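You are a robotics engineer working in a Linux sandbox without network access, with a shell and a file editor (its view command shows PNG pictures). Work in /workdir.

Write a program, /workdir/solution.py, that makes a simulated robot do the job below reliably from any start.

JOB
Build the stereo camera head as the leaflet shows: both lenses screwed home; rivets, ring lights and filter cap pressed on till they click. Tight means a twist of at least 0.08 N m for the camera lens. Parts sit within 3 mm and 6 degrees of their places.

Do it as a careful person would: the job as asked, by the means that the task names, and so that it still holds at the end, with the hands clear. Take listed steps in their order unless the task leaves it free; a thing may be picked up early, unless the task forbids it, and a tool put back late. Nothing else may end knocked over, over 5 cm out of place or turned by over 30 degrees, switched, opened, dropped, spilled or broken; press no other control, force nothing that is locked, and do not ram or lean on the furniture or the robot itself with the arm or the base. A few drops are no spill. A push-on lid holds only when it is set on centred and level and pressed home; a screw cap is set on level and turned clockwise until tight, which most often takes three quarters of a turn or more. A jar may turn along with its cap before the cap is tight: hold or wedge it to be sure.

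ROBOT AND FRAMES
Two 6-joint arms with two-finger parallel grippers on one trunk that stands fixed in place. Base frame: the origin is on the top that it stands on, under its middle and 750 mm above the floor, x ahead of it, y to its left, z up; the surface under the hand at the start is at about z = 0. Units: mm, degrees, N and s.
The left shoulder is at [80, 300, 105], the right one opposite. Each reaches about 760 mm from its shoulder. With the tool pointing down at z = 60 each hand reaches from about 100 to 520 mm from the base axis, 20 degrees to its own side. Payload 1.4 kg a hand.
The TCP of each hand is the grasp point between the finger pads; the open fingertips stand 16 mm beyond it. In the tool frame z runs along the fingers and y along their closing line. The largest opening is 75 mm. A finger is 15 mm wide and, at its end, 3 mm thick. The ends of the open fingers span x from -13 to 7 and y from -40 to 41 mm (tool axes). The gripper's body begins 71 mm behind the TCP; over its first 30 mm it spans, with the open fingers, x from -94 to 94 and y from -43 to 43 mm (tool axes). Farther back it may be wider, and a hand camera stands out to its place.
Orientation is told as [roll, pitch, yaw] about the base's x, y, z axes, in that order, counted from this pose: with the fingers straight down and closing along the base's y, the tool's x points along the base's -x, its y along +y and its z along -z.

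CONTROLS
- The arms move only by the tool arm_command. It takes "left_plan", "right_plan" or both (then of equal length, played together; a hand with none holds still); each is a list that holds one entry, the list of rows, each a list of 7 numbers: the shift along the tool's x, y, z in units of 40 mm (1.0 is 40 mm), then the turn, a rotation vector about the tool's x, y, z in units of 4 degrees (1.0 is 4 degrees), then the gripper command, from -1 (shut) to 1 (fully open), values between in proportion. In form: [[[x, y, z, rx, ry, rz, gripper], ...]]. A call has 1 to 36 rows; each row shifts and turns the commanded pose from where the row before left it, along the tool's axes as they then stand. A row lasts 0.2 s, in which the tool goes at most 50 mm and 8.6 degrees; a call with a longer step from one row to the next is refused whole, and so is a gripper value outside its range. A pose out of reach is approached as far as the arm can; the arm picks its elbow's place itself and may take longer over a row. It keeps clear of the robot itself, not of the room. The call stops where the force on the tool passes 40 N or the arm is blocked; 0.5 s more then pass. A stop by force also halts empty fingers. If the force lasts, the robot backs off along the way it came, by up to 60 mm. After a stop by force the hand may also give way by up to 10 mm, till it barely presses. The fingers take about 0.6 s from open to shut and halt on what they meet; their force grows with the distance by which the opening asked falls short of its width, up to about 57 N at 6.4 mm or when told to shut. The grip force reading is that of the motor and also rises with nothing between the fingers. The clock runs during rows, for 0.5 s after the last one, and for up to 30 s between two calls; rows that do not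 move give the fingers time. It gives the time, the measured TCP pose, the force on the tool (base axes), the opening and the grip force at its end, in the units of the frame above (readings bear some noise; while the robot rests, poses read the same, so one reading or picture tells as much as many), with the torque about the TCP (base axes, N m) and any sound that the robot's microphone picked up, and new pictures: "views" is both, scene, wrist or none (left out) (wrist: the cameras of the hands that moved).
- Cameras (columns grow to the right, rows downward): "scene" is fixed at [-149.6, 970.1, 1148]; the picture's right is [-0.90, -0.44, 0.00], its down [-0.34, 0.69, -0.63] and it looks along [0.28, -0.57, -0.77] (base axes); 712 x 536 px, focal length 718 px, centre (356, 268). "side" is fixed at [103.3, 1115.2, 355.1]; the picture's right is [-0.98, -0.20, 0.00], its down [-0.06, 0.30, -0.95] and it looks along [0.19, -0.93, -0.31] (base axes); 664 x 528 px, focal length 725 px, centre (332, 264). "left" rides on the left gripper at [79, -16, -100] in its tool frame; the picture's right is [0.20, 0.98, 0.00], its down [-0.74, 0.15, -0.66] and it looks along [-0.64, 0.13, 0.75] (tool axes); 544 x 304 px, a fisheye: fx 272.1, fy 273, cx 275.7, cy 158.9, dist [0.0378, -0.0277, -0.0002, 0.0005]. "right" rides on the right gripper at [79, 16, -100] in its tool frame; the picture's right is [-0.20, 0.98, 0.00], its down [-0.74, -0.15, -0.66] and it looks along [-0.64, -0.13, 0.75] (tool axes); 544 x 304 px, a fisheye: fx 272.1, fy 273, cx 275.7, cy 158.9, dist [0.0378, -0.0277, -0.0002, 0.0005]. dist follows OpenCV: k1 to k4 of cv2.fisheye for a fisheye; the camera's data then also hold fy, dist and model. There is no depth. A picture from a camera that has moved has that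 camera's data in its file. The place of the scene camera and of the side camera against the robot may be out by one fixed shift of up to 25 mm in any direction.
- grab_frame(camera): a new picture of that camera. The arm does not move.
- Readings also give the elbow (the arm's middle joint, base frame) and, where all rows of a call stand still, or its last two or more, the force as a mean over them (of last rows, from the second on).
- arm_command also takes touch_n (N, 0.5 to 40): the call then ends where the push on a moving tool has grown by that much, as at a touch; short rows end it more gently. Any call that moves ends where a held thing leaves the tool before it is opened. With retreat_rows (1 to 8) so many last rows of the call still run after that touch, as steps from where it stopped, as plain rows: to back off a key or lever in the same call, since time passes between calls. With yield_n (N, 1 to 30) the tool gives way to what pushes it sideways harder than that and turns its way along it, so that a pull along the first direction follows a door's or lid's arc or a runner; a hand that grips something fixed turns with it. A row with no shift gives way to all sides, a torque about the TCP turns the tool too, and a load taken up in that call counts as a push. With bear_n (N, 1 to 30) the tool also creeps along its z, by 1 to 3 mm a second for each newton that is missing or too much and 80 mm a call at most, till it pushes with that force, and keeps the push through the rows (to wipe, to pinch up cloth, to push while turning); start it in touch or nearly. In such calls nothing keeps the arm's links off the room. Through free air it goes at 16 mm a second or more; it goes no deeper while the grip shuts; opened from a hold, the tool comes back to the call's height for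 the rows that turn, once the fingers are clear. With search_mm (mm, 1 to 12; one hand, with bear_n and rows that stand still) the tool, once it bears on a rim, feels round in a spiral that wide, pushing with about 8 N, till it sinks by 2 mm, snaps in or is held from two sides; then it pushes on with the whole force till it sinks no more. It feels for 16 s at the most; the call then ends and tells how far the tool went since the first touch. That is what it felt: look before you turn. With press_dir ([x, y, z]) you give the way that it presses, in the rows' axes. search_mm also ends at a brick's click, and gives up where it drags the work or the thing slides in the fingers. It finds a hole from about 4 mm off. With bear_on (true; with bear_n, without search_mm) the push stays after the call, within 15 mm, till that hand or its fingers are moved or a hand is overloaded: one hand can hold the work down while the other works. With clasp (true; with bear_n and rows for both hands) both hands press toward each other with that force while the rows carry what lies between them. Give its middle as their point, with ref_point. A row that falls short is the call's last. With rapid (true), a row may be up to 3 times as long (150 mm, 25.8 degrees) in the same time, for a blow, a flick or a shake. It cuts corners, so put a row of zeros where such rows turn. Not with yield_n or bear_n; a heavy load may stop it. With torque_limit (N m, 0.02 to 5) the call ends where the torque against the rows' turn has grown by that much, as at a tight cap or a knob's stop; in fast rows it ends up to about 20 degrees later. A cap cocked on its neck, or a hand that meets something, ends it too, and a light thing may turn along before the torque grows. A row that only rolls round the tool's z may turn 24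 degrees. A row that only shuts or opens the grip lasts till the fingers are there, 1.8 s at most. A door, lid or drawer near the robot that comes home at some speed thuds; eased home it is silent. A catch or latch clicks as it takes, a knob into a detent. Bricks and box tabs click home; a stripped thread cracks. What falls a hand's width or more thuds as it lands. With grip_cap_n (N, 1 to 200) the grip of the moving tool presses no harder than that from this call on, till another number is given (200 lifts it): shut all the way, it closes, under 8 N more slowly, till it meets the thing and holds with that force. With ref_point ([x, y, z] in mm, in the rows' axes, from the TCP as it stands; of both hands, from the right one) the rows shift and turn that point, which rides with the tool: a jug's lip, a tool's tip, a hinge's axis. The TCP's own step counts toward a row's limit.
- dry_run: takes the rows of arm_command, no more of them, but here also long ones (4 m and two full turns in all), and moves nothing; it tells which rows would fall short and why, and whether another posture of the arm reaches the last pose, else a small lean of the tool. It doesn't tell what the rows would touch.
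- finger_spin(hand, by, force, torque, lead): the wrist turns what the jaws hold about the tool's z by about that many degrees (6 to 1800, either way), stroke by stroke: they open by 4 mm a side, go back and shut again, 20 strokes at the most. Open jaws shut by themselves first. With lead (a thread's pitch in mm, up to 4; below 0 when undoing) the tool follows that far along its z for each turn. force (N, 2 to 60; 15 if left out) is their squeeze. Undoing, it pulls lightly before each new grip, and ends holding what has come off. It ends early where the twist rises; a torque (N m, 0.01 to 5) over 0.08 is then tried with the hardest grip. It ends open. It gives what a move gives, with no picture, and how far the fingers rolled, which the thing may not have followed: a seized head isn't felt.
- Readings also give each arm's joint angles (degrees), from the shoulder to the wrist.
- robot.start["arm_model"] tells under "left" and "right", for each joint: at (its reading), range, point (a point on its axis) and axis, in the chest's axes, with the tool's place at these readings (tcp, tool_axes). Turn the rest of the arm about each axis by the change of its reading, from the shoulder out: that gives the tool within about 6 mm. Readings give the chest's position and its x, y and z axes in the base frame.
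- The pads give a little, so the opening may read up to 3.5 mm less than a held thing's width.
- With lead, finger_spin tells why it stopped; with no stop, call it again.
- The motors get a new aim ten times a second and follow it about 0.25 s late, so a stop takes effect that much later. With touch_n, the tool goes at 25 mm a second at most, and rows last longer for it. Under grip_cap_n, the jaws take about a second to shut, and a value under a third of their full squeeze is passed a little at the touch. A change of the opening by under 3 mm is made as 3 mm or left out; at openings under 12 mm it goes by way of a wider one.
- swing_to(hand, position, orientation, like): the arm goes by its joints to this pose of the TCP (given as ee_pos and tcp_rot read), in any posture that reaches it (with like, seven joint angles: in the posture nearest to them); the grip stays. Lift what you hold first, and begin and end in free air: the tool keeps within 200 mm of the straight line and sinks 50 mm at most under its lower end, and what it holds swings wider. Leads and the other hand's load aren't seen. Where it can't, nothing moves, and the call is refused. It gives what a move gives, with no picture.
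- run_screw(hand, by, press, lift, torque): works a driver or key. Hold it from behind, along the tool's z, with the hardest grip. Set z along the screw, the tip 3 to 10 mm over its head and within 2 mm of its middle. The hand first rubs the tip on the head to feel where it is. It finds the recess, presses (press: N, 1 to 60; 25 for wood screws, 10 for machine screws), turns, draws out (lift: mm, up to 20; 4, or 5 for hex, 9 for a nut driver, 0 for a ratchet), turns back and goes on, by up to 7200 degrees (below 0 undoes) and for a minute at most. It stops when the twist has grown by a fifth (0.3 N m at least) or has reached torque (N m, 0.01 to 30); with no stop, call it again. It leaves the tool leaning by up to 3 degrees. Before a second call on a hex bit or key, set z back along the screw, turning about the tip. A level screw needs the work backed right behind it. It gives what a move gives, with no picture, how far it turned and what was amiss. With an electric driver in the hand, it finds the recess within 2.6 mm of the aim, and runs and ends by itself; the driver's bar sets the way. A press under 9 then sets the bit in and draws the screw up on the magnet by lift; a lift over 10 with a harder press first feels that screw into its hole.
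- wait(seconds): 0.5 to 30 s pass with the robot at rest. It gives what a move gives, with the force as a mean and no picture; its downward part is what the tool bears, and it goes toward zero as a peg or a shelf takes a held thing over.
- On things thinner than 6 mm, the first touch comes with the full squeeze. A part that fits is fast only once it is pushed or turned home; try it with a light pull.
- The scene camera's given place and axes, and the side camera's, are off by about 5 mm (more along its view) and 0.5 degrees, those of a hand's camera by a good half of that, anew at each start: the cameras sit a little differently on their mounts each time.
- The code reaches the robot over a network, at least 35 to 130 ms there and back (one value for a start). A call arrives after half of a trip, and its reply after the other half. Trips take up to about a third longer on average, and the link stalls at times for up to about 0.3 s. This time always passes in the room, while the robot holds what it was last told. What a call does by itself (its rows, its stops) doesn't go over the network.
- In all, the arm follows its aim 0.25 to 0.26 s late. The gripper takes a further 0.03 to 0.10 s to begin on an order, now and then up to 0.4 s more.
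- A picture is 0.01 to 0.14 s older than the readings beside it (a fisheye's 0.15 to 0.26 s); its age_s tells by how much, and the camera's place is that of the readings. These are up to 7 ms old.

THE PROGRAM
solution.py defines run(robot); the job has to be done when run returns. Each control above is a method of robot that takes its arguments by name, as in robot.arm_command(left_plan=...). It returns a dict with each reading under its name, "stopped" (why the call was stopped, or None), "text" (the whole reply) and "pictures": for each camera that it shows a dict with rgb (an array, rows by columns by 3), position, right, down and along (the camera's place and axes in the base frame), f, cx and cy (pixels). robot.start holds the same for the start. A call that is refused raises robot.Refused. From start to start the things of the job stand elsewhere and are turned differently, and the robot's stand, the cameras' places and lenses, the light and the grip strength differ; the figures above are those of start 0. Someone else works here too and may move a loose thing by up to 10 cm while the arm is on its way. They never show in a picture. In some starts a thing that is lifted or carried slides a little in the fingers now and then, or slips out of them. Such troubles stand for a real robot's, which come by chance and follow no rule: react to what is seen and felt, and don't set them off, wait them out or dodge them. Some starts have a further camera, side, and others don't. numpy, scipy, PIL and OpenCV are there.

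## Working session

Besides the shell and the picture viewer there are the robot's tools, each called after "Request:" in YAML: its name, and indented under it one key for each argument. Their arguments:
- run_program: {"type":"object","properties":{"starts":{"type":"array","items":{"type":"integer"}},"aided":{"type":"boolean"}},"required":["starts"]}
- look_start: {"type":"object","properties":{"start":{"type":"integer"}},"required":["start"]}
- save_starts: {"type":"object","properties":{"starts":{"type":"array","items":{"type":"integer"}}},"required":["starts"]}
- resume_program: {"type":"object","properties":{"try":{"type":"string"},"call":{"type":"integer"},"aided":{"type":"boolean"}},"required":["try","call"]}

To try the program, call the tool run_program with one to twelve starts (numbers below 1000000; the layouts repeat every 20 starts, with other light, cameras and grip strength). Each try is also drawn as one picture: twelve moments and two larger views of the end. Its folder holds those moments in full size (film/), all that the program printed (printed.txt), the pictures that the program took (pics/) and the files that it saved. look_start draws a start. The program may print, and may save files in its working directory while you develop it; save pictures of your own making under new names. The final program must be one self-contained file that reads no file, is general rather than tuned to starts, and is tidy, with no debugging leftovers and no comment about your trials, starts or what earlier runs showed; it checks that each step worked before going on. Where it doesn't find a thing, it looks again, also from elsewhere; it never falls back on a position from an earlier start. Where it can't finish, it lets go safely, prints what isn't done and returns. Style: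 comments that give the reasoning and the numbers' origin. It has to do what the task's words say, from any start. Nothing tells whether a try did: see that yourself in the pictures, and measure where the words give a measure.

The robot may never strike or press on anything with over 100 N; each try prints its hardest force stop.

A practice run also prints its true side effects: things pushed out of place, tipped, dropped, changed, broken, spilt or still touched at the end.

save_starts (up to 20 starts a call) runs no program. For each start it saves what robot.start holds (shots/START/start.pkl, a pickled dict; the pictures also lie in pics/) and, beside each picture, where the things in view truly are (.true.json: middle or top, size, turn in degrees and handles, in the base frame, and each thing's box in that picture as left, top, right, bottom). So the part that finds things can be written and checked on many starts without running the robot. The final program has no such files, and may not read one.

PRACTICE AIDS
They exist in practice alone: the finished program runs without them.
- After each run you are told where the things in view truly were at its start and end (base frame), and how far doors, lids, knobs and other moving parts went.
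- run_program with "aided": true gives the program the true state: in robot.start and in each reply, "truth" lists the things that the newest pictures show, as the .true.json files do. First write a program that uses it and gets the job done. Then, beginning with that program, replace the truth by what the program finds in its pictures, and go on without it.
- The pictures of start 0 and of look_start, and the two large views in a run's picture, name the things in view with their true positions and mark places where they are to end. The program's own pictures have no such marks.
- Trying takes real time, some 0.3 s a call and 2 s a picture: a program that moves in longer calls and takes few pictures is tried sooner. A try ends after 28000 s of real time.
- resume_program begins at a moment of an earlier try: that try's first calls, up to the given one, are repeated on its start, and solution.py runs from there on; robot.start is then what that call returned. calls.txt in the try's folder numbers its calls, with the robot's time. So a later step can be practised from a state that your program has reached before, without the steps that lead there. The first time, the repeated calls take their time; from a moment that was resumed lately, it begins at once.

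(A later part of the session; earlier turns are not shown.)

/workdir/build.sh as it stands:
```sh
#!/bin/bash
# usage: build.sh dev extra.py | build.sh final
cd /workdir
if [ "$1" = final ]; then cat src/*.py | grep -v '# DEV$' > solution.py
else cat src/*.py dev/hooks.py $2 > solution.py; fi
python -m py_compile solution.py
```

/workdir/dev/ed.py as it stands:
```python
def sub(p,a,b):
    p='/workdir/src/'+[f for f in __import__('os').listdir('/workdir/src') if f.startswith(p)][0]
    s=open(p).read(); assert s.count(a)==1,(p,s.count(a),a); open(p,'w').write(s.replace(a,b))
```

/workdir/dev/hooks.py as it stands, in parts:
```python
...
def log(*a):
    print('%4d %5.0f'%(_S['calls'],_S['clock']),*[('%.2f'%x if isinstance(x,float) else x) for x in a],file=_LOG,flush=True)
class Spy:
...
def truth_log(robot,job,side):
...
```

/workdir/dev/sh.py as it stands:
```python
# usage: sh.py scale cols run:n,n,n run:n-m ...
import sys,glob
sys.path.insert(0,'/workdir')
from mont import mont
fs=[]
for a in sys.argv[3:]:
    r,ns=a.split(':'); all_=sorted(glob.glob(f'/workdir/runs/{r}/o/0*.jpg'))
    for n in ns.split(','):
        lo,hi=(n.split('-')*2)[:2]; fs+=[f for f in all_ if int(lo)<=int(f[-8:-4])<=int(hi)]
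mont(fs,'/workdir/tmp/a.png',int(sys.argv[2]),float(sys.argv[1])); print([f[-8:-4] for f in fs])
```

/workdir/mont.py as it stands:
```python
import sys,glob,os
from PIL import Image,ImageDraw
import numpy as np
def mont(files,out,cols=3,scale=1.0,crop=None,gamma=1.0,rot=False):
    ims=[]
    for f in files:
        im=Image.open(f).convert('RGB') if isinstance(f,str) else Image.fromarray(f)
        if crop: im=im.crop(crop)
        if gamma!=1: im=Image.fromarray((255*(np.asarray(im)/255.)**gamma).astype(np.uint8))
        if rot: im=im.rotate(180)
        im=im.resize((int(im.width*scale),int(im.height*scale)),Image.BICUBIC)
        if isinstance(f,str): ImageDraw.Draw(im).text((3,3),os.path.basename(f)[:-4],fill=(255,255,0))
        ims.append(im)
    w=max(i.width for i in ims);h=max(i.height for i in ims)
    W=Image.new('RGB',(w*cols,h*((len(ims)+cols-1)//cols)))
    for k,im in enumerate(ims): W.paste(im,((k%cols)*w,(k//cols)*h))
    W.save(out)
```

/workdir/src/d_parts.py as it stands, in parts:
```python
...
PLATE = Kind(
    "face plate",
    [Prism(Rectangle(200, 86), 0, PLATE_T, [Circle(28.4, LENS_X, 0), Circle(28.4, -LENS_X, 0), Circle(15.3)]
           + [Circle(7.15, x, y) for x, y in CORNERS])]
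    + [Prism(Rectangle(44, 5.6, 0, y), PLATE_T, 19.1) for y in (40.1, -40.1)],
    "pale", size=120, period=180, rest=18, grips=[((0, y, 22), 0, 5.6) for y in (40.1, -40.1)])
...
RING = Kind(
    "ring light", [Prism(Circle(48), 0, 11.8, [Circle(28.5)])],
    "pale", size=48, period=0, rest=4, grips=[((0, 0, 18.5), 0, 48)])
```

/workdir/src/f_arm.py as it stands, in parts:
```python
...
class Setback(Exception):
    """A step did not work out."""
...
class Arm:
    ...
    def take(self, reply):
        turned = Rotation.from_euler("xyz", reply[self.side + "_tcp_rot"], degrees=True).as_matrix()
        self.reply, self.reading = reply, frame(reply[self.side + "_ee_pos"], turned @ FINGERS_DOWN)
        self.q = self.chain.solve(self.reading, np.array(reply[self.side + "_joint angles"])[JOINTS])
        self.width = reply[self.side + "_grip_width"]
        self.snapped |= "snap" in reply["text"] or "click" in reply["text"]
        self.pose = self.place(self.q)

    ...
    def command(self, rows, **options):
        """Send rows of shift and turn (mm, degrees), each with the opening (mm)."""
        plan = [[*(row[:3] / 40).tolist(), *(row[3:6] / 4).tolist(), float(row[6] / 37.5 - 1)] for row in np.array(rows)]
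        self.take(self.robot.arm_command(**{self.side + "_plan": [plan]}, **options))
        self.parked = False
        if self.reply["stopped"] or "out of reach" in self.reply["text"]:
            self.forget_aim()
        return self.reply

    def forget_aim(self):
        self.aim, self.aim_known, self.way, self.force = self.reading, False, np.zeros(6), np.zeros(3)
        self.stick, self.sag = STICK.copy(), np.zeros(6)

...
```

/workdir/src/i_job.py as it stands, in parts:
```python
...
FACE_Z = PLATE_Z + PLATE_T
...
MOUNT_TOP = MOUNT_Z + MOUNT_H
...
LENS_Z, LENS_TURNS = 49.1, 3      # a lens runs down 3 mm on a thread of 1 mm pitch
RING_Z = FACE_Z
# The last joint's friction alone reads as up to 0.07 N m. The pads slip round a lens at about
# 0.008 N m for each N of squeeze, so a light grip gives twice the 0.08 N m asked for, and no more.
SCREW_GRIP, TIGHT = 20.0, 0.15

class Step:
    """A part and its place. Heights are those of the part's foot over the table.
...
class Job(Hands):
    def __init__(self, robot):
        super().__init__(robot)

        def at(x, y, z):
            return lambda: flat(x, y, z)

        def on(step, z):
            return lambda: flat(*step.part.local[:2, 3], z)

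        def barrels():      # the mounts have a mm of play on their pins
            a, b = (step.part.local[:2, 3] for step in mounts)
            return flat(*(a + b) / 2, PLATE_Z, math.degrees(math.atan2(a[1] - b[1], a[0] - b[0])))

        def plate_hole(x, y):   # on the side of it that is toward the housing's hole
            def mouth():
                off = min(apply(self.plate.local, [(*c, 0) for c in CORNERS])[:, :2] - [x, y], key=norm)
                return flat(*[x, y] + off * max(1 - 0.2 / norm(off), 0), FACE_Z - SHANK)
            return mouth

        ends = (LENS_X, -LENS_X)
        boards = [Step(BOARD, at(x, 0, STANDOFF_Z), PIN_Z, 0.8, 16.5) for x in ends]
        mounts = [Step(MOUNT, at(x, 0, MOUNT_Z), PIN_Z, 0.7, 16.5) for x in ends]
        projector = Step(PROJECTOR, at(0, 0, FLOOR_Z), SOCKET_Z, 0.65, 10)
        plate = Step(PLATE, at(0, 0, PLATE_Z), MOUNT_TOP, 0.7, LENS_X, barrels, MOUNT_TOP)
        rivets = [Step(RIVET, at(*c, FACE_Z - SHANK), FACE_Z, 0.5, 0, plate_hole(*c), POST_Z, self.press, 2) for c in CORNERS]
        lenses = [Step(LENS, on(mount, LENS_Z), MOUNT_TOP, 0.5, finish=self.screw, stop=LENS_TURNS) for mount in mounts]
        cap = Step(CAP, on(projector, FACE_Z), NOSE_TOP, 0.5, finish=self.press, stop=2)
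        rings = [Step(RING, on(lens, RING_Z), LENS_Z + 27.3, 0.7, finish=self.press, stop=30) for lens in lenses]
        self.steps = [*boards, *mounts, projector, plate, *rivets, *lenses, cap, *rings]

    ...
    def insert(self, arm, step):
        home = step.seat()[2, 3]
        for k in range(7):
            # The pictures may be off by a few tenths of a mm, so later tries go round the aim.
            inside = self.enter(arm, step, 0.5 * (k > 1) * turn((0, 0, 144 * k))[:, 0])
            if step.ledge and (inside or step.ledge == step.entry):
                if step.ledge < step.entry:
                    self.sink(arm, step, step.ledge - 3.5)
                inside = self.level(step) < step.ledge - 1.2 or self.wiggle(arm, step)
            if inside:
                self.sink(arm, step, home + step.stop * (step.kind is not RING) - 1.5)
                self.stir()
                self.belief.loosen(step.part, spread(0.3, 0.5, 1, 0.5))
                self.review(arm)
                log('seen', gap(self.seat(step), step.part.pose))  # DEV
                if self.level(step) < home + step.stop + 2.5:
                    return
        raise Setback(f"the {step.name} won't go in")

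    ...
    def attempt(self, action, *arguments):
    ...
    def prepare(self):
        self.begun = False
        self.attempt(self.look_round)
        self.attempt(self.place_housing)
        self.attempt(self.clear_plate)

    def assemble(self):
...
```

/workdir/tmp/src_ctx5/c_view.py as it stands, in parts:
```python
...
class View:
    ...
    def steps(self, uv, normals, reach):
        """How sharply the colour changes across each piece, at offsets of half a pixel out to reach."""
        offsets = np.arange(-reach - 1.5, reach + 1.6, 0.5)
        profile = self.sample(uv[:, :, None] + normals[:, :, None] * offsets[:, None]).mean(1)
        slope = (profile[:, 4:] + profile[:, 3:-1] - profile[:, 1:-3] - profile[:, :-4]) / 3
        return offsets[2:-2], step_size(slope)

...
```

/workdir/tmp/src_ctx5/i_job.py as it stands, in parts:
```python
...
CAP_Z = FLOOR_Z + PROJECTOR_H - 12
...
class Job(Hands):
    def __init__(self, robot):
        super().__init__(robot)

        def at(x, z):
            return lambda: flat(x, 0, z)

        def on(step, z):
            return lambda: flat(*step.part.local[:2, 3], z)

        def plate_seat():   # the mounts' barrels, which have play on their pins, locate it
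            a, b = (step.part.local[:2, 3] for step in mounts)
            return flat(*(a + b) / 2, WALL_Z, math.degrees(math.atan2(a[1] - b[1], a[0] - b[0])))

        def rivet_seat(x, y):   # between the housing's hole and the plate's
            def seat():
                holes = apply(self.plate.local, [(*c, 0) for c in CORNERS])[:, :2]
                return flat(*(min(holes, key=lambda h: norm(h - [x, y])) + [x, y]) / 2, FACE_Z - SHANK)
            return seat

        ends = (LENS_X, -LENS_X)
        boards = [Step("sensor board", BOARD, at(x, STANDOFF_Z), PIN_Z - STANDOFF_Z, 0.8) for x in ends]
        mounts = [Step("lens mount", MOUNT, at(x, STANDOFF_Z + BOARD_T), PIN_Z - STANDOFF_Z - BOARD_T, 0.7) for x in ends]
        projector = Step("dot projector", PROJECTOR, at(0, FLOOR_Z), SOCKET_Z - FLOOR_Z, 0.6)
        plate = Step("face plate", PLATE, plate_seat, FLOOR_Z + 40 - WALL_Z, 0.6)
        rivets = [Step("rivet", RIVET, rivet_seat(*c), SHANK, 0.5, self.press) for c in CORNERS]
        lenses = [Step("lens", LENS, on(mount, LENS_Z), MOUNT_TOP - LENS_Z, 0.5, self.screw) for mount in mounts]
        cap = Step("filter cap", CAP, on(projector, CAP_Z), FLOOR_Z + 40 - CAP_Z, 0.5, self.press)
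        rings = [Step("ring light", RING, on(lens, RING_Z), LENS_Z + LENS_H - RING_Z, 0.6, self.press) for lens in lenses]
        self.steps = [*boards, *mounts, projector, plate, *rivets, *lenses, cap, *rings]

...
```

View /workdir/runs/021_start1/film.png

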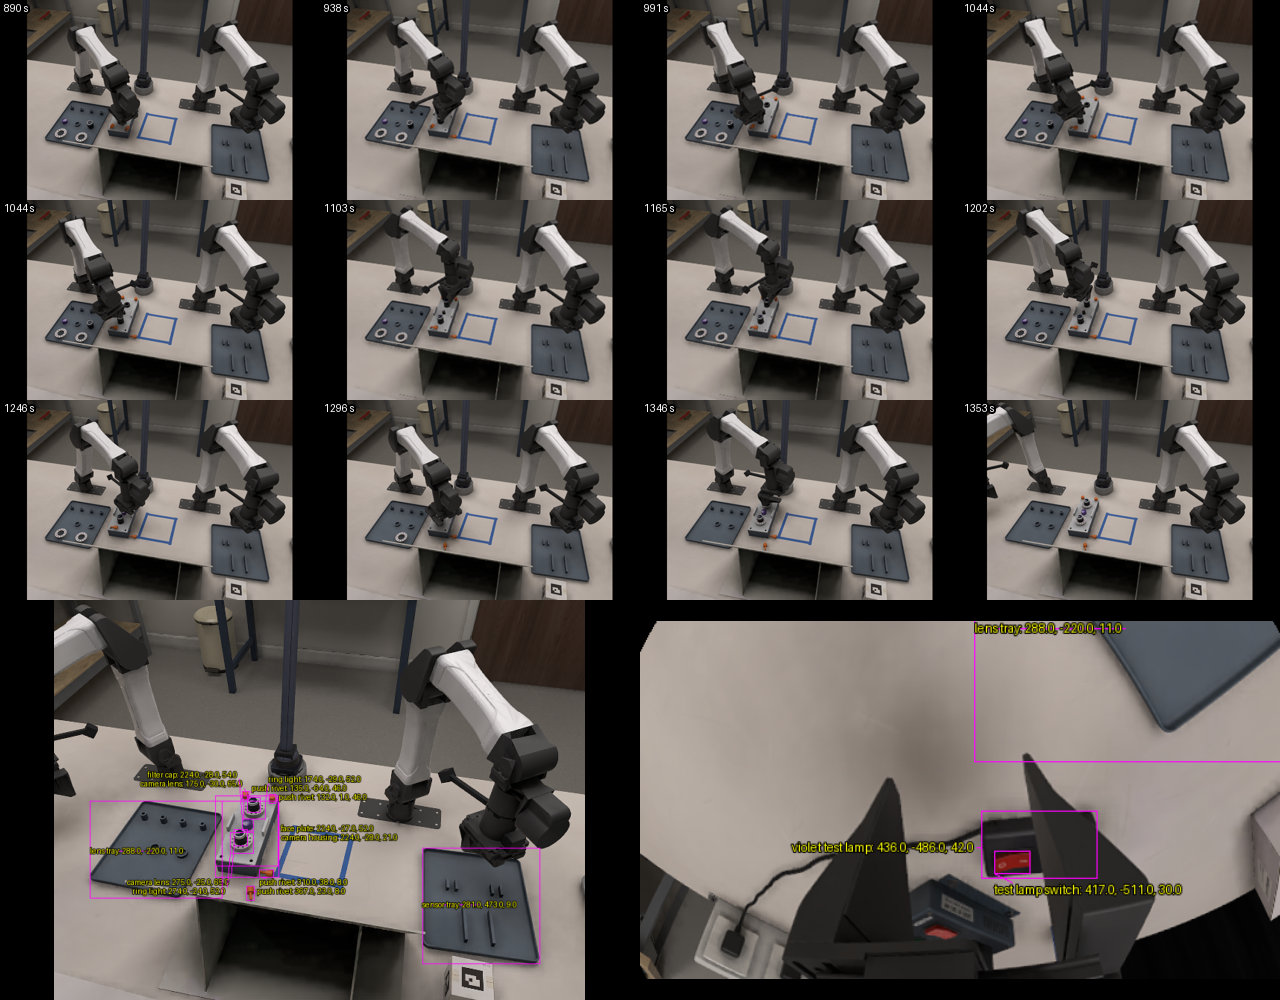

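```bash
cd /workdir; python - <<'E'
exec(open('dev/ed.py').read())
sub('i_','RING_Z = FACE_Z\n','CAP_Z = 46.9\n')
sub('i_','SCREW_GRIP, TIGHT = 20.0, 0.15','SCREW_GRIP, TIGHT = 22.0, 0.14')
sub('i_','on(projector, FACE_Z)','on(projector, CAP_Z)')
sub('i_','Step(RING, on(lens, RING_Z), LENS_Z + 27.3, 0.7, finish=self.press, stop=30)','Step(RING, on(lens, FACE_Z), LENS_Z + 27.3, 0.8, ledge=MOUNT_TOP, finish=self.press, stop=2)')
sub('i_',"home + step.stop * (step.kind is not RING) - 1.5","home + step.stop - 1.5")
sub('i_','''        self.steps = [*boards''','''        self.begun = False
        self.steps = [*boards''')
sub('i_','''        self.begun = False
        self.attempt(self.look_round)''','''        self.attempt(self.look_round)''')
sub('f_','''        self.take(self.robot.arm_command(**{self.side + "_plan": [plan]}, **options))
''','''        try:
            self.take(self.robot.arm_command(**{self.side + "_plan": [plan]}, **options))
        except self.robot.Refused as why:
            self.forget_aim()
            raise Setback(f"the {self.side} arm refused to move: {why}")
''')
E
cat > dev/x9.py <<'E'
class X(Job):
    def inspect(s,arm,step):
        try: Job.inspect(s,arm,step)
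        finally:
            if step.kind is PLATE or step is s.steps[9] or step is s.steps[-1]: truth_log(arm.robot,s,arm.side)
def run(robot):
    robot=Spy(robot); job=X(robot)
    try:
        job.prepare(); job.assemble(); log('ALL DONE'); print('ALL DONE')
    except Exception: log(traceback.format_exc())
E
./build.sh dev dev/x9.py
```

```text
(no output)
```

Request:
run_program:
  starts: [6,11,15,16,17,18]
  aided: true

```text
start 6: the program ran to its end; ended at 622 s after 396 calls; force stops 0; side effects: head base is still touched; head board1 is still touched; picture: runs/022_start6/film.png
truly, at the start (base frame, mm): camera housing middle [248.0, 75.0, 21.0], turned 19.0 degrees; dot projector middle [250.0, 544.0, 25.0], turned -94.0 degrees; face plate middle [397.0, 523.0, 26.0], turned 120.0 degrees; sensor board middle [311.0, 517.0, 18.0], turned -94.0 degrees; lens mount middle [246.0, 480.0, 17.0], turned -94.0 degrees; sensor board middle [305.0, 427.0, 18.0], turned -94.0 degrees; lens mount middle [242.0, 414.0, 17.0], turned -94.0 degrees; push rivet middle [271.0, -150.0, 21.0], turned -93.0 degrees; push rivet middle [269.0, -200.0, 21.0], turned -93.0 degrees; push rivet middle [266.0, -250.0, 21.0], turned -93.0 degrees; push rivet middle [263.0, -300.0, 21.0], turned -93.0 degrees; camera lens middle [352.0, -170.0, 22.0], turned -93.0 degrees; camera lens middle [349.0, -236.0, 22.0], turned -93.0 degrees; ring light middle [418.0, -185.0, 10.0], turned -93.0 degrees; ring light middle [413.0, -281.0, 10.0], turned -93.0 degrees; filter cap middle [346.0, -297.0, 12.0], turned -93.0 degrees
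truly, at the end (base frame, mm): camera housing middle [215.0, -51.0, 21.0], turned 20.0 degrees; dot projector middle [250.0, 544.0, 25.0], turned -94.0 degrees; face plate middle [221.0, 144.0, 10.0], turned -31.0 degrees; sensor board middle [311.0, 517.0, 18.0], turned -94.0 degrees; lens mount middle [246.0, 480.0, 17.0], turned -94.0 degrees; sensor board middle [262.0, -34.0, 34.0], turned -160.0 degrees; lens mount middle [242.0, 414.0, 17.0], turned -94.0 degrees; push rivet middle [272.0, -151.0, 21.0], turned -93.0 degrees; push rivet middle [269.0, -200.0, 21.0], turned -93.0 degrees; push rivet middle [266.0, -250.0, 21.0], turned -93.0 degrees; push rivet middle [263.0, -300.0, 21.0], turned -93.0 degrees; camera lens middle [352.0, -170.0, 22.0], turned -93.0 degrees; camera lens middle [349.0, -236.0, 22.0], turned -93.0 degrees; ring light middle [418.0, -185.0, 10.0], turned -93.0 degrees; ring light middle [413.0, -281.0, 10.0], turned -93.0 degrees; filter cap middle [346.0, -297.0, 12.0], turned -93.0 degrees

start 11: the program ran to its end; ended at 529 s after 342 calls; force stops 0; side effects: head base is still touched; head board1 is still touched; picture: runs/022_start11/film.png
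truly, at the start (base frame, mm): camera housing middle [278.0, 126.0, 21.0], turned -42.0 degrees; dot projector middle [239.0, 565.0, 25.0], turned -91.0 degrees; face plate middle [344.0, 409.0, 25.0], turned -100.0 degrees; sensor board middle [301.0, 541.0, 18.0], turned -91.0 degrees; lens mount middle [239.0, 501.0, 17.0], turned -91.0 degrees; sensor board middle [300.0, 451.0, 19.0], turned -91.0 degrees; lens mount middle [238.0, 435.0, 17.0], turned -91.0 degrees; push rivet middle [260.0, -140.0, 21.0], turned -87.0 degrees; push rivet middle [262.0, -190.0, 21.0], turned -87.0 degrees; push rivet middle [265.0, -240.0, 21.0], turned -87.0 degrees; push rivet middle [268.0, -290.0, 21.0], turned -87.0 degrees; camera lens middle [343.0, -151.0, 22.0], turned -87.0 degrees; camera lens middle [346.0, -217.0, 22.0], turned -87.0 degrees; ring light middle [409.0, -159.0, 10.0], turned -87.0 degrees; ring light middle [414.0, -255.0, 10.0], turned -87.0 degrees; filter cap middle [349.0, -279.0, 12.0], turned -87.0 degrees
truly, at the end (base frame, mm): camera housing middle [164.0, -17.0, 21.0], turned -102.0 degrees; dot projector middle [239.0, 565.0, 25.0], turned -91.0 degrees; face plate middle [261.0, 222.0, 10.0], turned 89.0 degrees; sensor board middle [301.0, 541.0, 18.0], turned -91.0 degrees; lens mount middle [239.0, 501.0, 17.0], turned -91.0 degrees; sensor board middle [174.0, 32.0, 37.0], turned -102.0 degrees; lens mount middle [238.0, 435.0, 17.0], turned -91.0 degrees; push rivet middle [260.0, -140.0, 21.0], turned -87.0 degrees; push rivet middle [262.0, -190.0, 21.0], turned -87.0 degrees; push rivet middle [265.0, -240.0, 21.0], turned -87.0 degrees; push rivet middle [268.0, -290.0, 21.0], turned -87.0 degrees; camera lens middle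 [343.0, -151.0, 22.0], turned -87.0 degrees; camera lens middle [346.0, -217.0, 22.0], turned -87.0 degrees; ring light middle [409.0, -159.0, 10.0], turned -87.0 degrees; ring light middle [414.0, -255.0, 10.0], turned -87.0 degrees; filter cap middle [349.0, -279.0, 12.0], turned -87.0 degrees

start 15: the program ran to its end; ended at 728 s after 419 calls; force stops 0; side effects: head base is still touched; head board0 is still touched; picture: runs/022_start15/film.png
truly, at the start (base frame, mm): camera housing middle [220.0, 179.0, 21.0], turned 100.0 degrees; dot projector middle [235.0, 630.0, 25.0], turned -90.0 degrees; face plate middle [409.0, 544.0, 28.0], turned -79.0 degrees; sensor board middle [297.0, 608.0, 18.0], turned -90.0 degrees; lens mount middle [235.0, 566.0, 17.0], turned -90.0 degrees; sensor board middle [298.0, 518.0, 18.0], turned -90.0 degrees; lens mount middle [236.0, 500.0, 17.0], turned -90.0 degrees; push rivet middle [263.0, -92.0, 21.0], turned -91.0 degrees; push rivet middle [262.0, -142.0, 21.0], turned -91.0 degrees; push rivet middle [261.0, -192.0, 21.0], turned -91.0 degrees; push rivet middle [260.0, -242.0, 21.0], turned -91.0 degrees; camera lens middle [345.0, -108.0, 22.0], turned -91.0 degrees; camera lens middle [344.0, -174.0, 22.0], turned -91.0 degrees; ring light middle [411.0, -122.0, 10.0], turned -91.0 degrees; ring light middle [409.0, -218.0, 10.0], turned -91.0 degrees; filter cap middle [342.0, -236.0, 12.0], turned -91.0 degrees
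truly, at the end (base frame, mm): camera housing middle [159.0, -18.0, 21.0], turned 85.0 degrees; dot projector middle [235.0, 630.0, 25.0], turned -90.0 degrees; face plate middle [409.0, 544.0, 28.0], turned -79.0 degrees; sensor board middle [163.0, 32.0, 35.0], turned -94.0 degrees; lens mount middle [235.0, 566.0, 17.0], turned -90.0 degrees; sensor board middle [298.0, 518.0, 18.0], turned -90.0 degrees; lens mount middle [236.0, 500.0, 17.0], turned -90.0 degrees; push rivet middle [263.0, -92.0, 21.0], turned -91.0 degrees; push rivet middle [262.0, -142.0, 21.0], turned -91.0 degrees; push rivet middle [261.0, -192.0, 21.0], turned -91.0 degrees; push rivet middle [260.0, -242.0, 21.0], turned -91.0 degrees; camera lens middle [345.0, -108.0, 22.0], turned -91.0 degrees; camera lens middle [344.0, -174.0, 22.0], turned -91.0 degrees; ring light middle [411.0, -122.0, 10.0], turned -91.0 degrees; ring light middle [409.0, -218.0, 10.0], turned -91.0 degrees; filter cap middle [342.0, -236.0, 12.0], turned -91.0 degrees

start 16: the program ran to its end; ended at 608 s after 378 calls; force stops 0; side effects: head board0 is still touched; picture: runs/022_start16/film.png
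truly, at the start (base frame, mm): camera housing middle [324.0, 115.0, 21.0], turned 142.0 degrees; dot projector middle [237.0, 519.0, 25.0], turned -90.0 degrees; face plate middle [369.0, 523.0, 27.0], turned -135.0 degrees; sensor board middle [299.0, 497.0, 18.0], turned -90.0 degrees; lens mount middle [237.0, 455.0, 17.0], turned -90.0 degrees; sensor board middle [299.0, 407.0, 18.0], turned -90.0 degrees; lens mount middle [237.0, 389.0, 17.0], turned -90.0 degrees; push rivet middle [276.0, -204.0, 21.0], turned -93.0 degrees; push rivet middle [273.0, -254.0, 21.0], turned -93.0 degrees; push rivet middle [271.0, -304.0, 21.0], turned -93.0 degrees; push rivet middle [268.0, -354.0, 21.0], turned -93.0 degrees; camera lens middle [357.0, -224.0, 22.0], turned -93.0 degrees; camera lens middle [354.0, -290.0, 22.0], turned -93.0 degrees; ring light middle [423.0, -240.0, 10.0], turned -93.0 degrees; ring light middle [417.0, -336.0, 10.0], turned -93.0 degrees; filter cap middle [350.0, -352.0, 12.0], turned -93.0 degrees
truly, at the end (base frame, mm): camera housing middle [235.0, -52.0, 21.0], turned -158.0 degrees; dot projector middle [237.0, 519.0, 25.0], turned -90.0 degrees; face plate middle [253.0, 159.0, 10.0], turned 120.0 degrees; sensor board middle [189.0, -70.0, 39.0], turned -157.0 degrees; lens mount middle [237.0, 455.0, 17.0], turned -90.0 degrees; sensor board middle [299.0, 407.0, 18.0], turned -90.0 degrees; lens mount middle [237.0, 389.0, 17.0], turned -90.0 degrees; push rivet middle [276.0, -204.0, 21.0], turned -93.0 degrees; push rivet middle [273.0, -254.0, 21.0], turned -93.0 degrees; push rivet middle [271.0, -304.0, 21.0], turned -93.0 degrees; push rivet middle [268.0, -354.0, 21.0], turned -93.0 degrees; camera lens middle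 [357.0, -224.0, 22.0], turned -93.0 degrees; camera lens middle [354.0, -290.0, 22.0], turned -93.0 degrees; ring light middle [423.0, -240.0, 10.0], turned -93.0 degrees; ring light middle [417.0, -336.0, 10.0], turned -93.0 degrees; filter cap middle [350.0, -352.0, 12.0], turned -93.0 degrees

start 17: the program ran to its end; ended at 630 s after 389 calls; force stops 0; side effects: head base is still touched; head board1 is still touched; picture: runs/022_start17/film.png
truly, at the start (base frame, mm): camera housing middle [227.0, 214.0, 21.0], turned 67.0 degrees; dot projector middle [244.0, 594.0, 25.0], turned -92.0 degrees; face plate middle [343.0, 605.0, 26.0], turned 79.0 degrees; sensor board middle [305.0, 570.0, 19.0], turned -92.0 degrees; lens mount middle [242.0, 530.0, 17.0], turned -92.0 degrees; sensor board middle [303.0, 480.0, 18.0], turned -92.0 degrees; lens mount middle [240.0, 464.0, 17.0], turned -92.0 degrees; push rivet middle [262.0, -101.0, 21.0], turned -86.0 degrees; push rivet middle [265.0, -151.0, 21.0], turned -86.0 degrees; push rivet middle [269.0, -200.0, 21.0], turned -86.0 degrees; push rivet middle [273.0, -250.0, 21.0], turned -86.0 degrees; camera lens middle [345.0, -109.0, 22.0], turned -86.0 degrees; camera lens middle [350.0, -175.0, 22.0], turned -86.0 degrees; ring light middle [411.0, -116.0, 10.0], turned -86.0 degrees; ring light middle [419.0, -212.0, 10.0], turned -86.0 degrees; filter cap middle [354.0, -237.0, 12.0], turned -86.0 degrees
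truly, at the end (base frame, mm): camera housing middle [182.0, -21.0, 21.0], turned 63.0 degrees; dot projector middle [244.0, 594.0, 25.0], turned -92.0 degrees; face plate middle [285.0, 267.0, 10.0], turned -91.0 degrees; sensor board middle [305.0, 570.0, 18.0], turned -92.0 degrees; lens mount middle [242.0, 530.0, 17.0], turned -92.0 degrees; sensor board middle [204.0, 23.0, 34.0], turned -117.0 degrees; lens mount middle [240.0, 464.0, 17.0], turned -92.0 degrees; push rivet middle [262.0, -101.0, 21.0], turned -86.0 degrees; push rivet middle [265.0, -151.0, 21.0], turned -86.0 degrees; push rivet middle [269.0, -200.0, 21.0], turned -86.0 degrees; push rivet middle [273.0, -250.0, 21.0], turned -86.0 degrees; camera lens middle [345.0, -109.0, 22.0], turned -86.0 degrees; camera lens middle [350.0, -175.0, 22.0], turned -86.0 degrees; ring light middle [411.0, -116.0, 10.0], turned -86.0 degrees; ring light middle [419.0, -212.0, 10.0], turned -86.0 degrees; filter cap middle [354.0, -237.0, 12.0], turned -86.0 degrees

start 18: the program ran to its end; ended at 660 s after 400 calls; force stops 0; side effects: head base is still touched; head board0 is still touched; picture: runs/022_start18/film.png
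truly, at the start (base frame, mm): camera housing middle [234.0, 87.0, 21.0], turned 89.0 degrees; dot projector middle [242.0, 525.0, 25.0], turned -89.0 degrees; face plate middle [354.0, 382.0, 27.0], turned -76.0 degrees; sensor board middle [304.0, 503.0, 18.0], turned -89.0 degrees; lens mount middle [242.0, 461.0, 17.0], turned -89.0 degrees; sensor board middle [305.0, 413.0, 19.0], turned -89.0 degrees; lens mount middle [243.0, 395.0, 17.0], turned -89.0 degrees; push rivet middle [264.0, -221.0, 21.0], turned -86.0 degrees; push rivet middle [268.0, -270.0, 21.0], turned -86.0 degrees; push rivet middle [272.0, -320.0, 21.0], turned -86.0 degrees; push rivet middle [275.0, -370.0, 21.0], turned -86.0 degrees; camera lens middle [347.0, -229.0, 22.0], turned -86.0 degrees; camera lens middle [352.0, -295.0, 22.0], turned -86.0 degrees; ring light middle [414.0, -236.0, 10.0], turned -86.0 degrees; ring light middle [421.0, -332.0, 10.0], turned -86.0 degrees; filter cap middle [357.0, -357.0, 12.0], turned -86.0 degrees
truly, at the end (base frame, mm): camera housing middle [182.0, -26.0, 21.0], turned 75.0 degrees; dot projector middle [242.0, 525.0, 25.0], turned -89.0 degrees; face plate middle [273.0, 200.0, 10.0], turned 89.0 degrees; sensor board middle [195.0, 22.0, 35.0], turned -105.0 degrees; lens mount middle [242.0, 461.0, 17.0], turned -89.0 degrees; sensor board middle [305.0, 413.0, 18.0], turned -89.0 degrees; lens mount middle [243.0, 395.0, 17.0], turned -89.0 degrees; push rivet middle [264.0, -221.0, 21.0], turned -86.0 degrees; push rivet middle [268.0, -270.0, 21.0], turned -86.0 degrees; push rivet middle [272.0, -320.0, 21.0], turned -86.0 degrees; push rivet middle [275.0, -370.0, 21.0], turned -86.0 degrees; camera lens middle [347.0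, -229.0, 22.0], turned -86.0 degrees; camera lens middle [352.0, -295.0, 22.0], turned -86.0 degrees; ring light middle [414.0, -236.0, 10.0], turned -86.0 degrees; ring light middle [421.0, -332.0, 10.0], turned -86.0 degrees; filter cap middle [357.0, -357.0, 12.0], turned -86.0 degrees
```

```bash
cd /workdir; grep -v ' share ' runs/022_start11/log.txt | grep -A32 'STATE over' | cut -c1-170 | head -50
```

```text
 112   174 STATE over 0 wall 282.61 cpu 12.01
 115   179 hover 1.06 [-0.83 -0.68  2.14 -0.02 -0.37 -0.29]
 117   182 hover 0.40 [ 0.53 -0.19  2.3   0.05  0.01  0.18]
 118   184 dipped [-0.59  0.95 -3.83  0.99  0.64  0.19] [-0.74, 0.41, 1.74]
 119   186 sunk 24.60 [-0.15  0.3   8.92 -0.11  0.24  0.29] level 35.02 [0.51, -0.59, 8.56]
 120   186 seen [-0.35  0.73  9.41 -0.25  0.35  0.29]
 122   189 hover 0.43 [ 0.55 -0.45  1.29  0.08 -0.03 -0.13]
 123   191 dipped [-0.08  0.65 -3.86  0.83  0.64 -0.02] [-0.46, 0.55, 2.28]
 124   193 sunk 24.60 [-0.42 -0.2   9.17 -0.38  0.16  0.18] level 35.27 [1.16, -0.61, 8.8]
 125   193 seen [-0.2   0.37  9.37 -0.23  0.19  0.31]
 127   196 hover 0.60 [ 0.06 -1.49  2.37 -0.01 -0.24 -0.24]
 128   198 dipped [-0.32 -1.47  0.03  0.18  0.13  0.27] [-0.21, 0.54, 4.72]
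 130   201 hover 1.17 [ 0.51 -0.96  1.39 -0.22  0.01  0.25]
 132   204 hover 0.36 [ 0.03  0.44  1.38  0.01  0.12 -0.13]
 133   206 dipped [-0.55  1.27 -3.9   0.8   0.47  0.37] [-0.69, 0.28, 1.34]
 134   208 sunk 24.60 [-0.57  0.36  9.05 -0.22 -0.04  0.16] level 35.15 [1.17, -0.09, 8.63]
 135   208 seen [-0.3   1.01  9.45 -0.19  0.17  0.24]
 137   211 hover 0.74 [ 0.03 -1.28  1.35  0.01 -0.1   0.48]
 138   213 dipped [-0.2  -1.07  0.18  0.15  0.07  0.58] [-1.04, 0.35, 3.8]
 140   215 hover 0.70 [ 0.29  0.07  2.24  0.39 -0.18  0.11]
 141   218 dipped [-0.33  1.06 -3.23  1.02  0.41  0.32] [0.13, 0.18, 0.13]
 142   220 sunk 24.60 [-0.08 -0.81  8.8  -0.38  0.07  0.12] level 34.89 [1.65, -0.43, 9.84]
 143   220 seen [-0.05 -0.02  9.43 -0.05  0.34  0.24]
 147   228 hover 0.66 [ 0.29 -0.31  1.17 -0.35  0.15  0.12]
 148   230 dipped [-0.51  0.98 -3.81  0.25  0.64  0.23] [-0.42, 0.99, 2.56]
 149   232 sunk 24.60 [-0.26  0.16  9.22 -0.12  0.31  0.12] level 35.32 [1.1, -0.67, 10.18]
 150   232 seen [-0.36  0.76  9.51 -0.2   0.38  0.2 ]
 150   232 SETBACK the sensor board won't go in
 151   234 seat cost 222.07 -11.99
 154   236 STATE over 0 wall 395.40 cpu 15.45
 156   239 hover 1.68 [-1.51 -0.5   2.01  0.27 -0.01 -0.58]
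 160   247 hover 0.80 [ 0.05  0.29  2.4  -0.1  -0.16 -0.11]
 162   250 hover 0.56 [ 0.35 -1.03  2.35 -0.37  0.09  0.1 ]
 163   252 dipped [-0.71  0.7  -3.88  0.49  0.84  0.21] [-0.06, 0.43, 1.75]
 164   254 sunk 24.60 [-0.43 -0.13  9.02 -0.02  0.33  0.1 ] level 35.12 [1.26, -0.5, 9.83]
 165   254 seen [-0.52  0.46  9.63 -0.02  0.48  0.2 ]
 168   259 hover 0.14 [ 0.24 -0.25  0.91  0.12  0.03  0.03]
 169   262 dipped [-0.76  0.53 -3.28  0.63  0.54  0.13] [-0.38, 0.21, 0.36]
 170   264 sunk 24.60 [-0.26  0.05  9.24 -0.12  0.38  0.34] level 35.33 [1.3, -0.79, 9.94]
 171   264 seen [-0.58  0.16  9.54 -0.11  0.52  0.27]
 174   269 hover 0.61 [ 0.89 -0.78  1.09  0.25  0.08 -0.09]
 175   271 dipped [ 0.64 -0.98  0.12  0.31  0.37  0.12] [-0.15, 0.71, 4.57]
 178   276 hover 0.10 [ 0.41  0.17  1.84 -0.1   0.16  0.06]
 179   279 dipped [-0.69  1.71 -3.52  0.71  0.61  0.36] [-0.57, 0.77, 2.42]
 180   281 sunk 24.60 [-0.54  0.75  9.28  0.02  0.24  0.26] level 35.38 [1.3, -0.5, 9.71]
 181   281 seen [-0.3   1.06  9.69  0.04  0.35  0.31]
 183   284 hover 0.81 [-0.89 -1.13  1.96  0.15 -0.25 -0.23]
 185   286 hover 0.15 [-0.14 -0.57  2.    0.01 -0.1  -0.08]
 186   288 dipped [-0.86  0.54 -2.56  0.75  0.46  0.43] [0.2, -0.29, 0.51]
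 187   291 sunk 24.60 [-0.44 -0.13  8.75 -0.55  0.73  0.25] level 34.84 [1.4, -0.64, 9.54]
```

```bash
cd /workdir; for s in 11 6 16; do grep -v ' share ' runs/022_start$s/log.txt | grep -B8 -m1 'STATE over' | cut -c1-170; done;  grep -v ' share ' runs/017_start1/log.txt | grep -B8 -A8 -m1 'STATE over' | cut -c1-170; python dev/sh.py 0.7 2 022_start11:112-125
```

```text
  87   131 gripped 5.60 53.70
  98   150 STATE before 0 wall 246.36 cpu 11.02
  98   150 grasp sensor board 16.44 0 0.20 7.09
 106   164     stray 0.60 [-0.32 -0.27  0.26 -5.12  0.51 -1.85]
 106   164 at grasp [ 0.1  -0.74  0.27 -6.35  0.22 -0.74]
 107   166 gripped 42.60 54.30
 109   168 in hand [-1.27  0.2  11.17] 0.96
 109   168 seat cost 221.99 -11.84
 112   174 STATE over 0 wall 282.61 cpu 12.01
  84   118 at grasp [-1.25  0.26  0.05  0.14 -0.25  0.1 ]
  85   119 gripped 5.50 57.20
  96   138 STATE before 0 wall 236.32 cpu 11.31
  96   138 grasp sensor board 17.35 0 -2.52 1.13
 103   147 at grasp [ 0.41  0.13  0.27 -0.35  0.48  0.28]
 104   149 gripped 42.90 56.80
 106   150 in hand [-0.07  0.52 11.91] 0.44
 106   150 seat cost 5.90 -69.86
 109   157 STATE over 0 wall 272.33 cpu 12.17
 104   158 FOUND sensor board [280.49 501.37  14.56] 90.86 1.41
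 113   170 STATE before 0 wall 286.01 cpu 12.46
 113   170 grasp sensor board 20.88 0 0.60 0.78
 116   177     stray 0.51 [-0.06  0.74 -2.75 -0.4   0.96 -1.71]
 121   184 at grasp [-0.98 -0.05  0.27 -0.22  0.02  0.44]
 122   185 gripped 42.90 59.50
 124   187 in hand [-0.26 -1.07 11.59] 0.83
 124   187 seat cost 2.52 -67.76
 127   194 STATE over 0 wall 325.54 cpu 13.56
  64   109 at grasp [-0.18  0.25  0.98 -0.7   0.19  0.33]
  65   111 gripped 5.60 54.20
  82   144 STATE before 0 wall 275.81 cpu 16.95
  82   144 grasp sensor board 22.24 0 3.75 0.60
  89   156 at grasp [-1.02 -0.22 -0.57 -0.11 -0.11 -0.24]
  90   158 gripped 42.90 53.60
  92   160 in hand [-0.11 -0.72 11.6 ] 1.60
  92   160 seat cost 15.22 -88.00
  94   166 STATE over 0 wall 320.31 cpu 18.41
  98   174 hover [ 0.02 -0.52] [ 0.12 -0.68  1.59 -0.1   0.33 -0.06]
  99   176 dipped [-0.23  0.12 -1.03  0.39  0.56 -0.05] [0.35, 0.15, 0.49]
 102   181 hover [ 0.79 -0.04] [ 0.96 -0.32  1.89 -0.03 -0.15 -0.08]
 103   183 dipped [ 0.79  0.2  -1.73  0.55  0.18 -0.18] [-0.3, 0.72, -0.04]
 104   185 lowered [ 0.85 -0.57  7.2  -0.31 -0.47 -0.08] [1.37, -1.58, 6.4] [0.03, 0.14, -0.01]
 105   185 seen    [ 0.57  0.47  7.57 -0.35 -0.52 -0.24]
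 109   190 PLACED sensor board True [ 0.5  -0.06  0.4   0.04 -0.2  -0.17] 26.20
 109   190 STATE before 1 wall 379.45 cpu 19.20
['0112', '0115', '0117', '0120', '0122', '0125']
```

View /workdir/tmp/a.png

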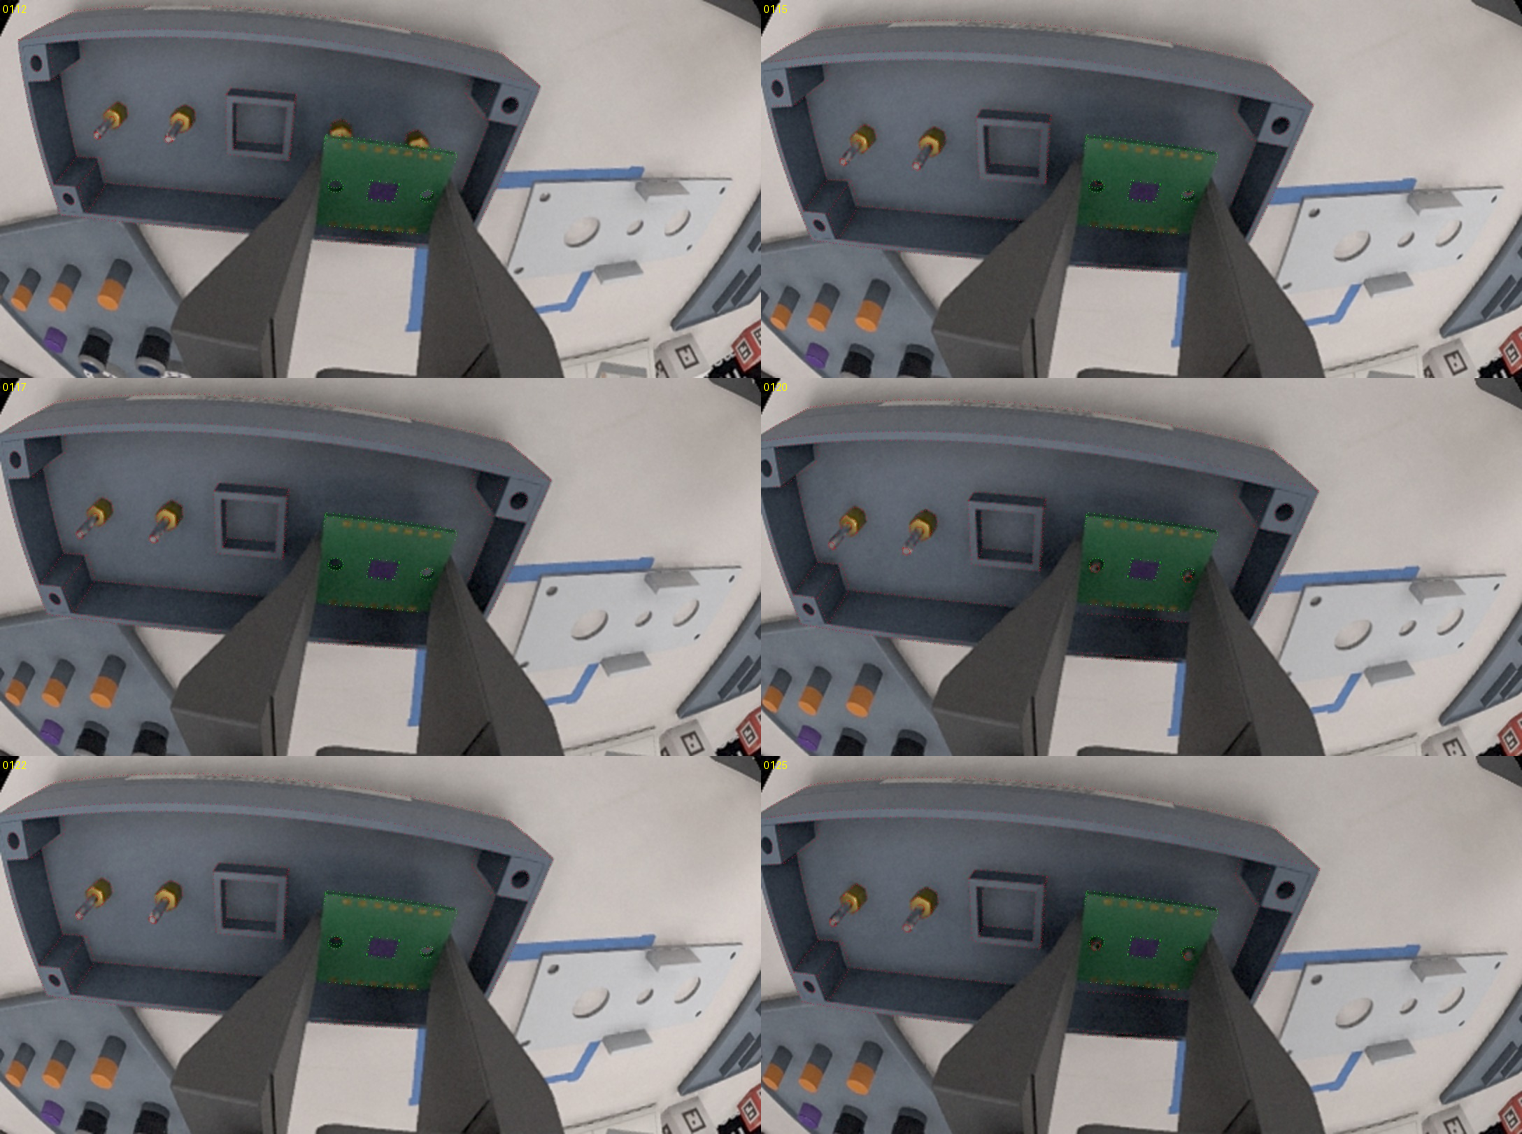

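```bash
cd /workdir; for r in runs/017_* runs/016_start8 runs/016_start1; do echo $r; grep 'lowered\|seat cost\|PLACED' $r/log.txt | cut -c1-130 | head -15; done 2>/dev/null | awk '/seat cost/{sc=$5" yaw "$6} /lowered/{l=$0} /PLACED/{print $4,$5,"|",sc,"|",substr(l,20)} /runs/{print}'; for s in 6 11 15 16 17 18; do echo $s; grep 'sunk' runs/022_start$s/log.txt | awk '{for(i=1;i<=NF;i++) if($i=="level") printf "%s ",$(i+1)}'; echo; grep 'seat cost' runs/022_start$s/log.txt | head -1; done
```

```text
runs/017_start1
sensor board | 15.22 yaw -88.00 | [ 0.85 -0.57  7.2  -0.31 -0.47 -0.08] [1.37, -1.58, 6.4] [0.03, 0.14, -0.01]
sensor board | 27.77 yaw -87.24 | [ 0.25 -0.74  8.41 -0.33  0.01  0.25] [0.45, -2.22, 9.1] [-0.02, 0.17, 0.03]
lens mount | 15.11 yaw -87.78 | [ 0.22 -0.21  1.98 -0.11 -0.33 -0.16] [0.77, -1.32, 1.1] [0.03, 0.06, -0.01]
lens mount | 8.02 yaw -87.75 | [-0.45 -1.05  1.51 -0.29  0.06  0.16] [0.15, -1.32, 2.42] [0.0, 0.0, -0.03]
dot projector | 12.06 yaw -88.34 | [ 0.41 -1.45  0.95 -0.54  0.09  0.31] [0.92, -2.07, 1.79] [0.01, 0.02, 0.02]
runs/017_start14
sensor board | 48.88 yaw -107.92 | [ 0.13  0.72  5.92  0.39 -0.57 -0.4 ] [-0.57, -0.9, 7.31] [-0.01, -0.08, 0.02]
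sensor board | 22.50 yaw -108.45 | [-0.46  0.38  7.29 -0.03 -0.09  0.32] [-1.15, -0.26, 9.54] [-0.05, -0.16, 0.01]
lens mount | 28.77 yaw -107.61 | [ 0.6   0.67  1.62  0.08 -0.12 -0.05] [-0.14, -0.82, 2.28] [0.03, 0.02, 0.02]
lens mount | 82.11 yaw -107.65 | [ 0.14 -0.04  1.83  0.17  0.01  0.39] [0.13, -1.11, 4.22] [0.02, 0.07, -0.01]
dot projector | 18.80 yaw -18.19 | [ 0.41 -0.1   0.91 -0.12  0.1   0.01] [0.41, -0.66, 1.07] [0.04, 0.04, 0.01]
runs/017_start2
sensor board | 1.86 yaw -61.62 | [ 0.15  0.45  7.37 -0.52 -0.12  0.34] [0.19, -1.37, 6.22] [0.09, -0.08, -0.06]
sensor board | 5.39 yaw -61.91 | [ 0.75 -1.07  7.11 -0.58  0.11  0.31] [0.3, -1.81, 3.91] [0.01, 0.06, 0.03]
lens mount | 81.75 yaw -61.33 | [ 0.3  -0.43  1.73 -0.58 -0.09  0.19] [1.4, -1.65, 1.22] [0.01, 0.04, 0.01]
lens mount | 85.43 yaw -61.81 | [ 0.68 -0.19  0.98  0.06  0.26  0.22] [0.26, -1.9, 6.14] [0.03, -0.07, 0.0]
dot projector | 2.20 yaw -60.85 | [ 1.01 -0.89 -0.1  -0.12  0.06  0.17] [0.3, -2.44, 3.04] [0.03, -0.04, -0.05]
runs/017_start3
sensor board | 6.08 yaw -70.14 | [ 0.23 -0.28  7.29 -0.34 -0.52 -0.28] [0.82, -1.78, 5.35] [0.02, -0.03, 0.0]
sensor board | 1.41 yaw -69.95 | [-0.   -0.88  8.14 -0.68 -0.12  0.25] [0.51, -2.33, 6.68] [0.05, -0.06, -0.04]
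lens mount | 5.78 yaw -69.58 | [ 0.92 -0.57  1.55 -0.   -0.14 -0.48] [1.25, -1.96, 2.38] [0.02, 0.05, 0.02]
runs/017_start5
sensor board | 42.81 yaw -19.61 | [-1.01  0.4   8.   -0.36  0.86  0.22] [1.26, 0.08, 10.23] [-0.14, 0.11, -0.08]
sensor board | 48.25 yaw -19.04 | [ 0.11 -0.92  7.95  0.05 -0.37 -0.25] [1.24, -1.96, 6.48] [0.12, -0.02, -0.01]
lens mount | 23.17 yaw -18.89 | [-0.36  0.06  1.1   0.19  0.38  0.24] [0.92, -1.05, 2.62] [0.01, 0.04, -0.02]
lens mount | 35.44 yaw -18.84 | [ 0.43 -1.13  1.77  0.17 -0.12 -0.4 ] [0.62, -1.11, 1.34] [-0.04, -0.05, 0.02]
dot projector | 19.22 yaw -109.37 | [ 0.15 -1.62  1.23 -0.46  0.01 -0.09] [0.52, -1.91, 2.54] [0.03, 0.05, 0.0]
runs/017_start8
sensor board | 0.00 yaw -59.43 | [ 0.76 -0.25  8.33  0.11 -0.1   0.04] [2.03, -2.28, 9.31] [-0.08, 0.18, 0.04]
sensor board | 7.40 yaw -59.47 | [ 0.38 -0.6   8.03 -0.37 -0.06  0.55] [-0.05, -2.17, 7.65] [0.12, -0.15, -0.05]
lens mount | 20.37 yaw -58.57 | [ 0.43 -1.15  1.98 -0.2   0.23  0.34] [0.8, -1.96, 2.36] [0.01, 0.04, 0.01]
lens mount | 7.37 yaw -59.34 | [ 0.38 -0.46  1.37 -0.35  0.11  0.32] [0.21, -1.73, 1.56] [0.03, -0.02, -0.04]
runs/016_start8
runs/016_start1
6
33.21 32.84 33.09 32.77 33.05 33.20 32.60 33.09 33.02 33.02 33.41 33.41 33.69 32.40 32.91 33.55 32.44 33.22 32.94 32.89 33.05 33.19 33.09 32.88 32.90 32.79 33.44 32.74 33.04 33.02 32.49 32.46 33.42 32.68 
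 106   150 seat cost 5.90 -69.86
11
35.02 35.27 35.15 34.89 35.32 35.12 35.33 35.38 34.84 35.40 35.32 35.05 35.44 35.59 35.08 35.42 35.36 34.91 35.15 35.39 35.28 35.29 35.37 35.09 35.38 35.24 35.19 34.76 35.05 
 109   168 seat cost 221.99 -11.84
15
33.57 33.50 33.39 32.39 33.89 32.25 33.69 34.19 33.71 34.34 34.28 33.36 32.18 34.12 32.40 33.98 32.44 33.94 32.50 32.13 32.51 34.01 32.13 32.26 33.68 33.70 32.05 32.34 33.88 
  91   140 seat cost 71.41 -5.57
16
33.81 34.99 34.97 34.97 35.20 34.77 34.99 34.66 34.97 35.25 34.37 34.88 34.72 34.95 34.85 34.77 34.88 34.76 35.24 34.40 
 124   187 seat cost 2.52 -67.76
17
32.14 32.69 32.71 32.71 32.39 32.67 32.81 32.54 32.53 32.62 33.05 32.52 32.63 32.35 32.50 32.66 32.53 32.46 32.70 32.56 32.59 33.15 32.63 32.79 32.48 32.43 32.94 32.41 32.81 32.53 32.55 32.64 32.54 
 126   201 seat cost 18.96 -26.88
18
33.43 33.67 33.49 33.33 34.37 34.00 34.28 33.91 34.18 34.10 33.52 34.27 34.20 33.88 33.75 34.05 34.54 33.85 34.08 34.01 33.82 34.47 33.99 33.55 33.59 34.13 33.72 33.97 33.60 34.06 33.67 33.47 33.84 33.61 34.03 
 113   179 seat cost 25.62 -14.67
```

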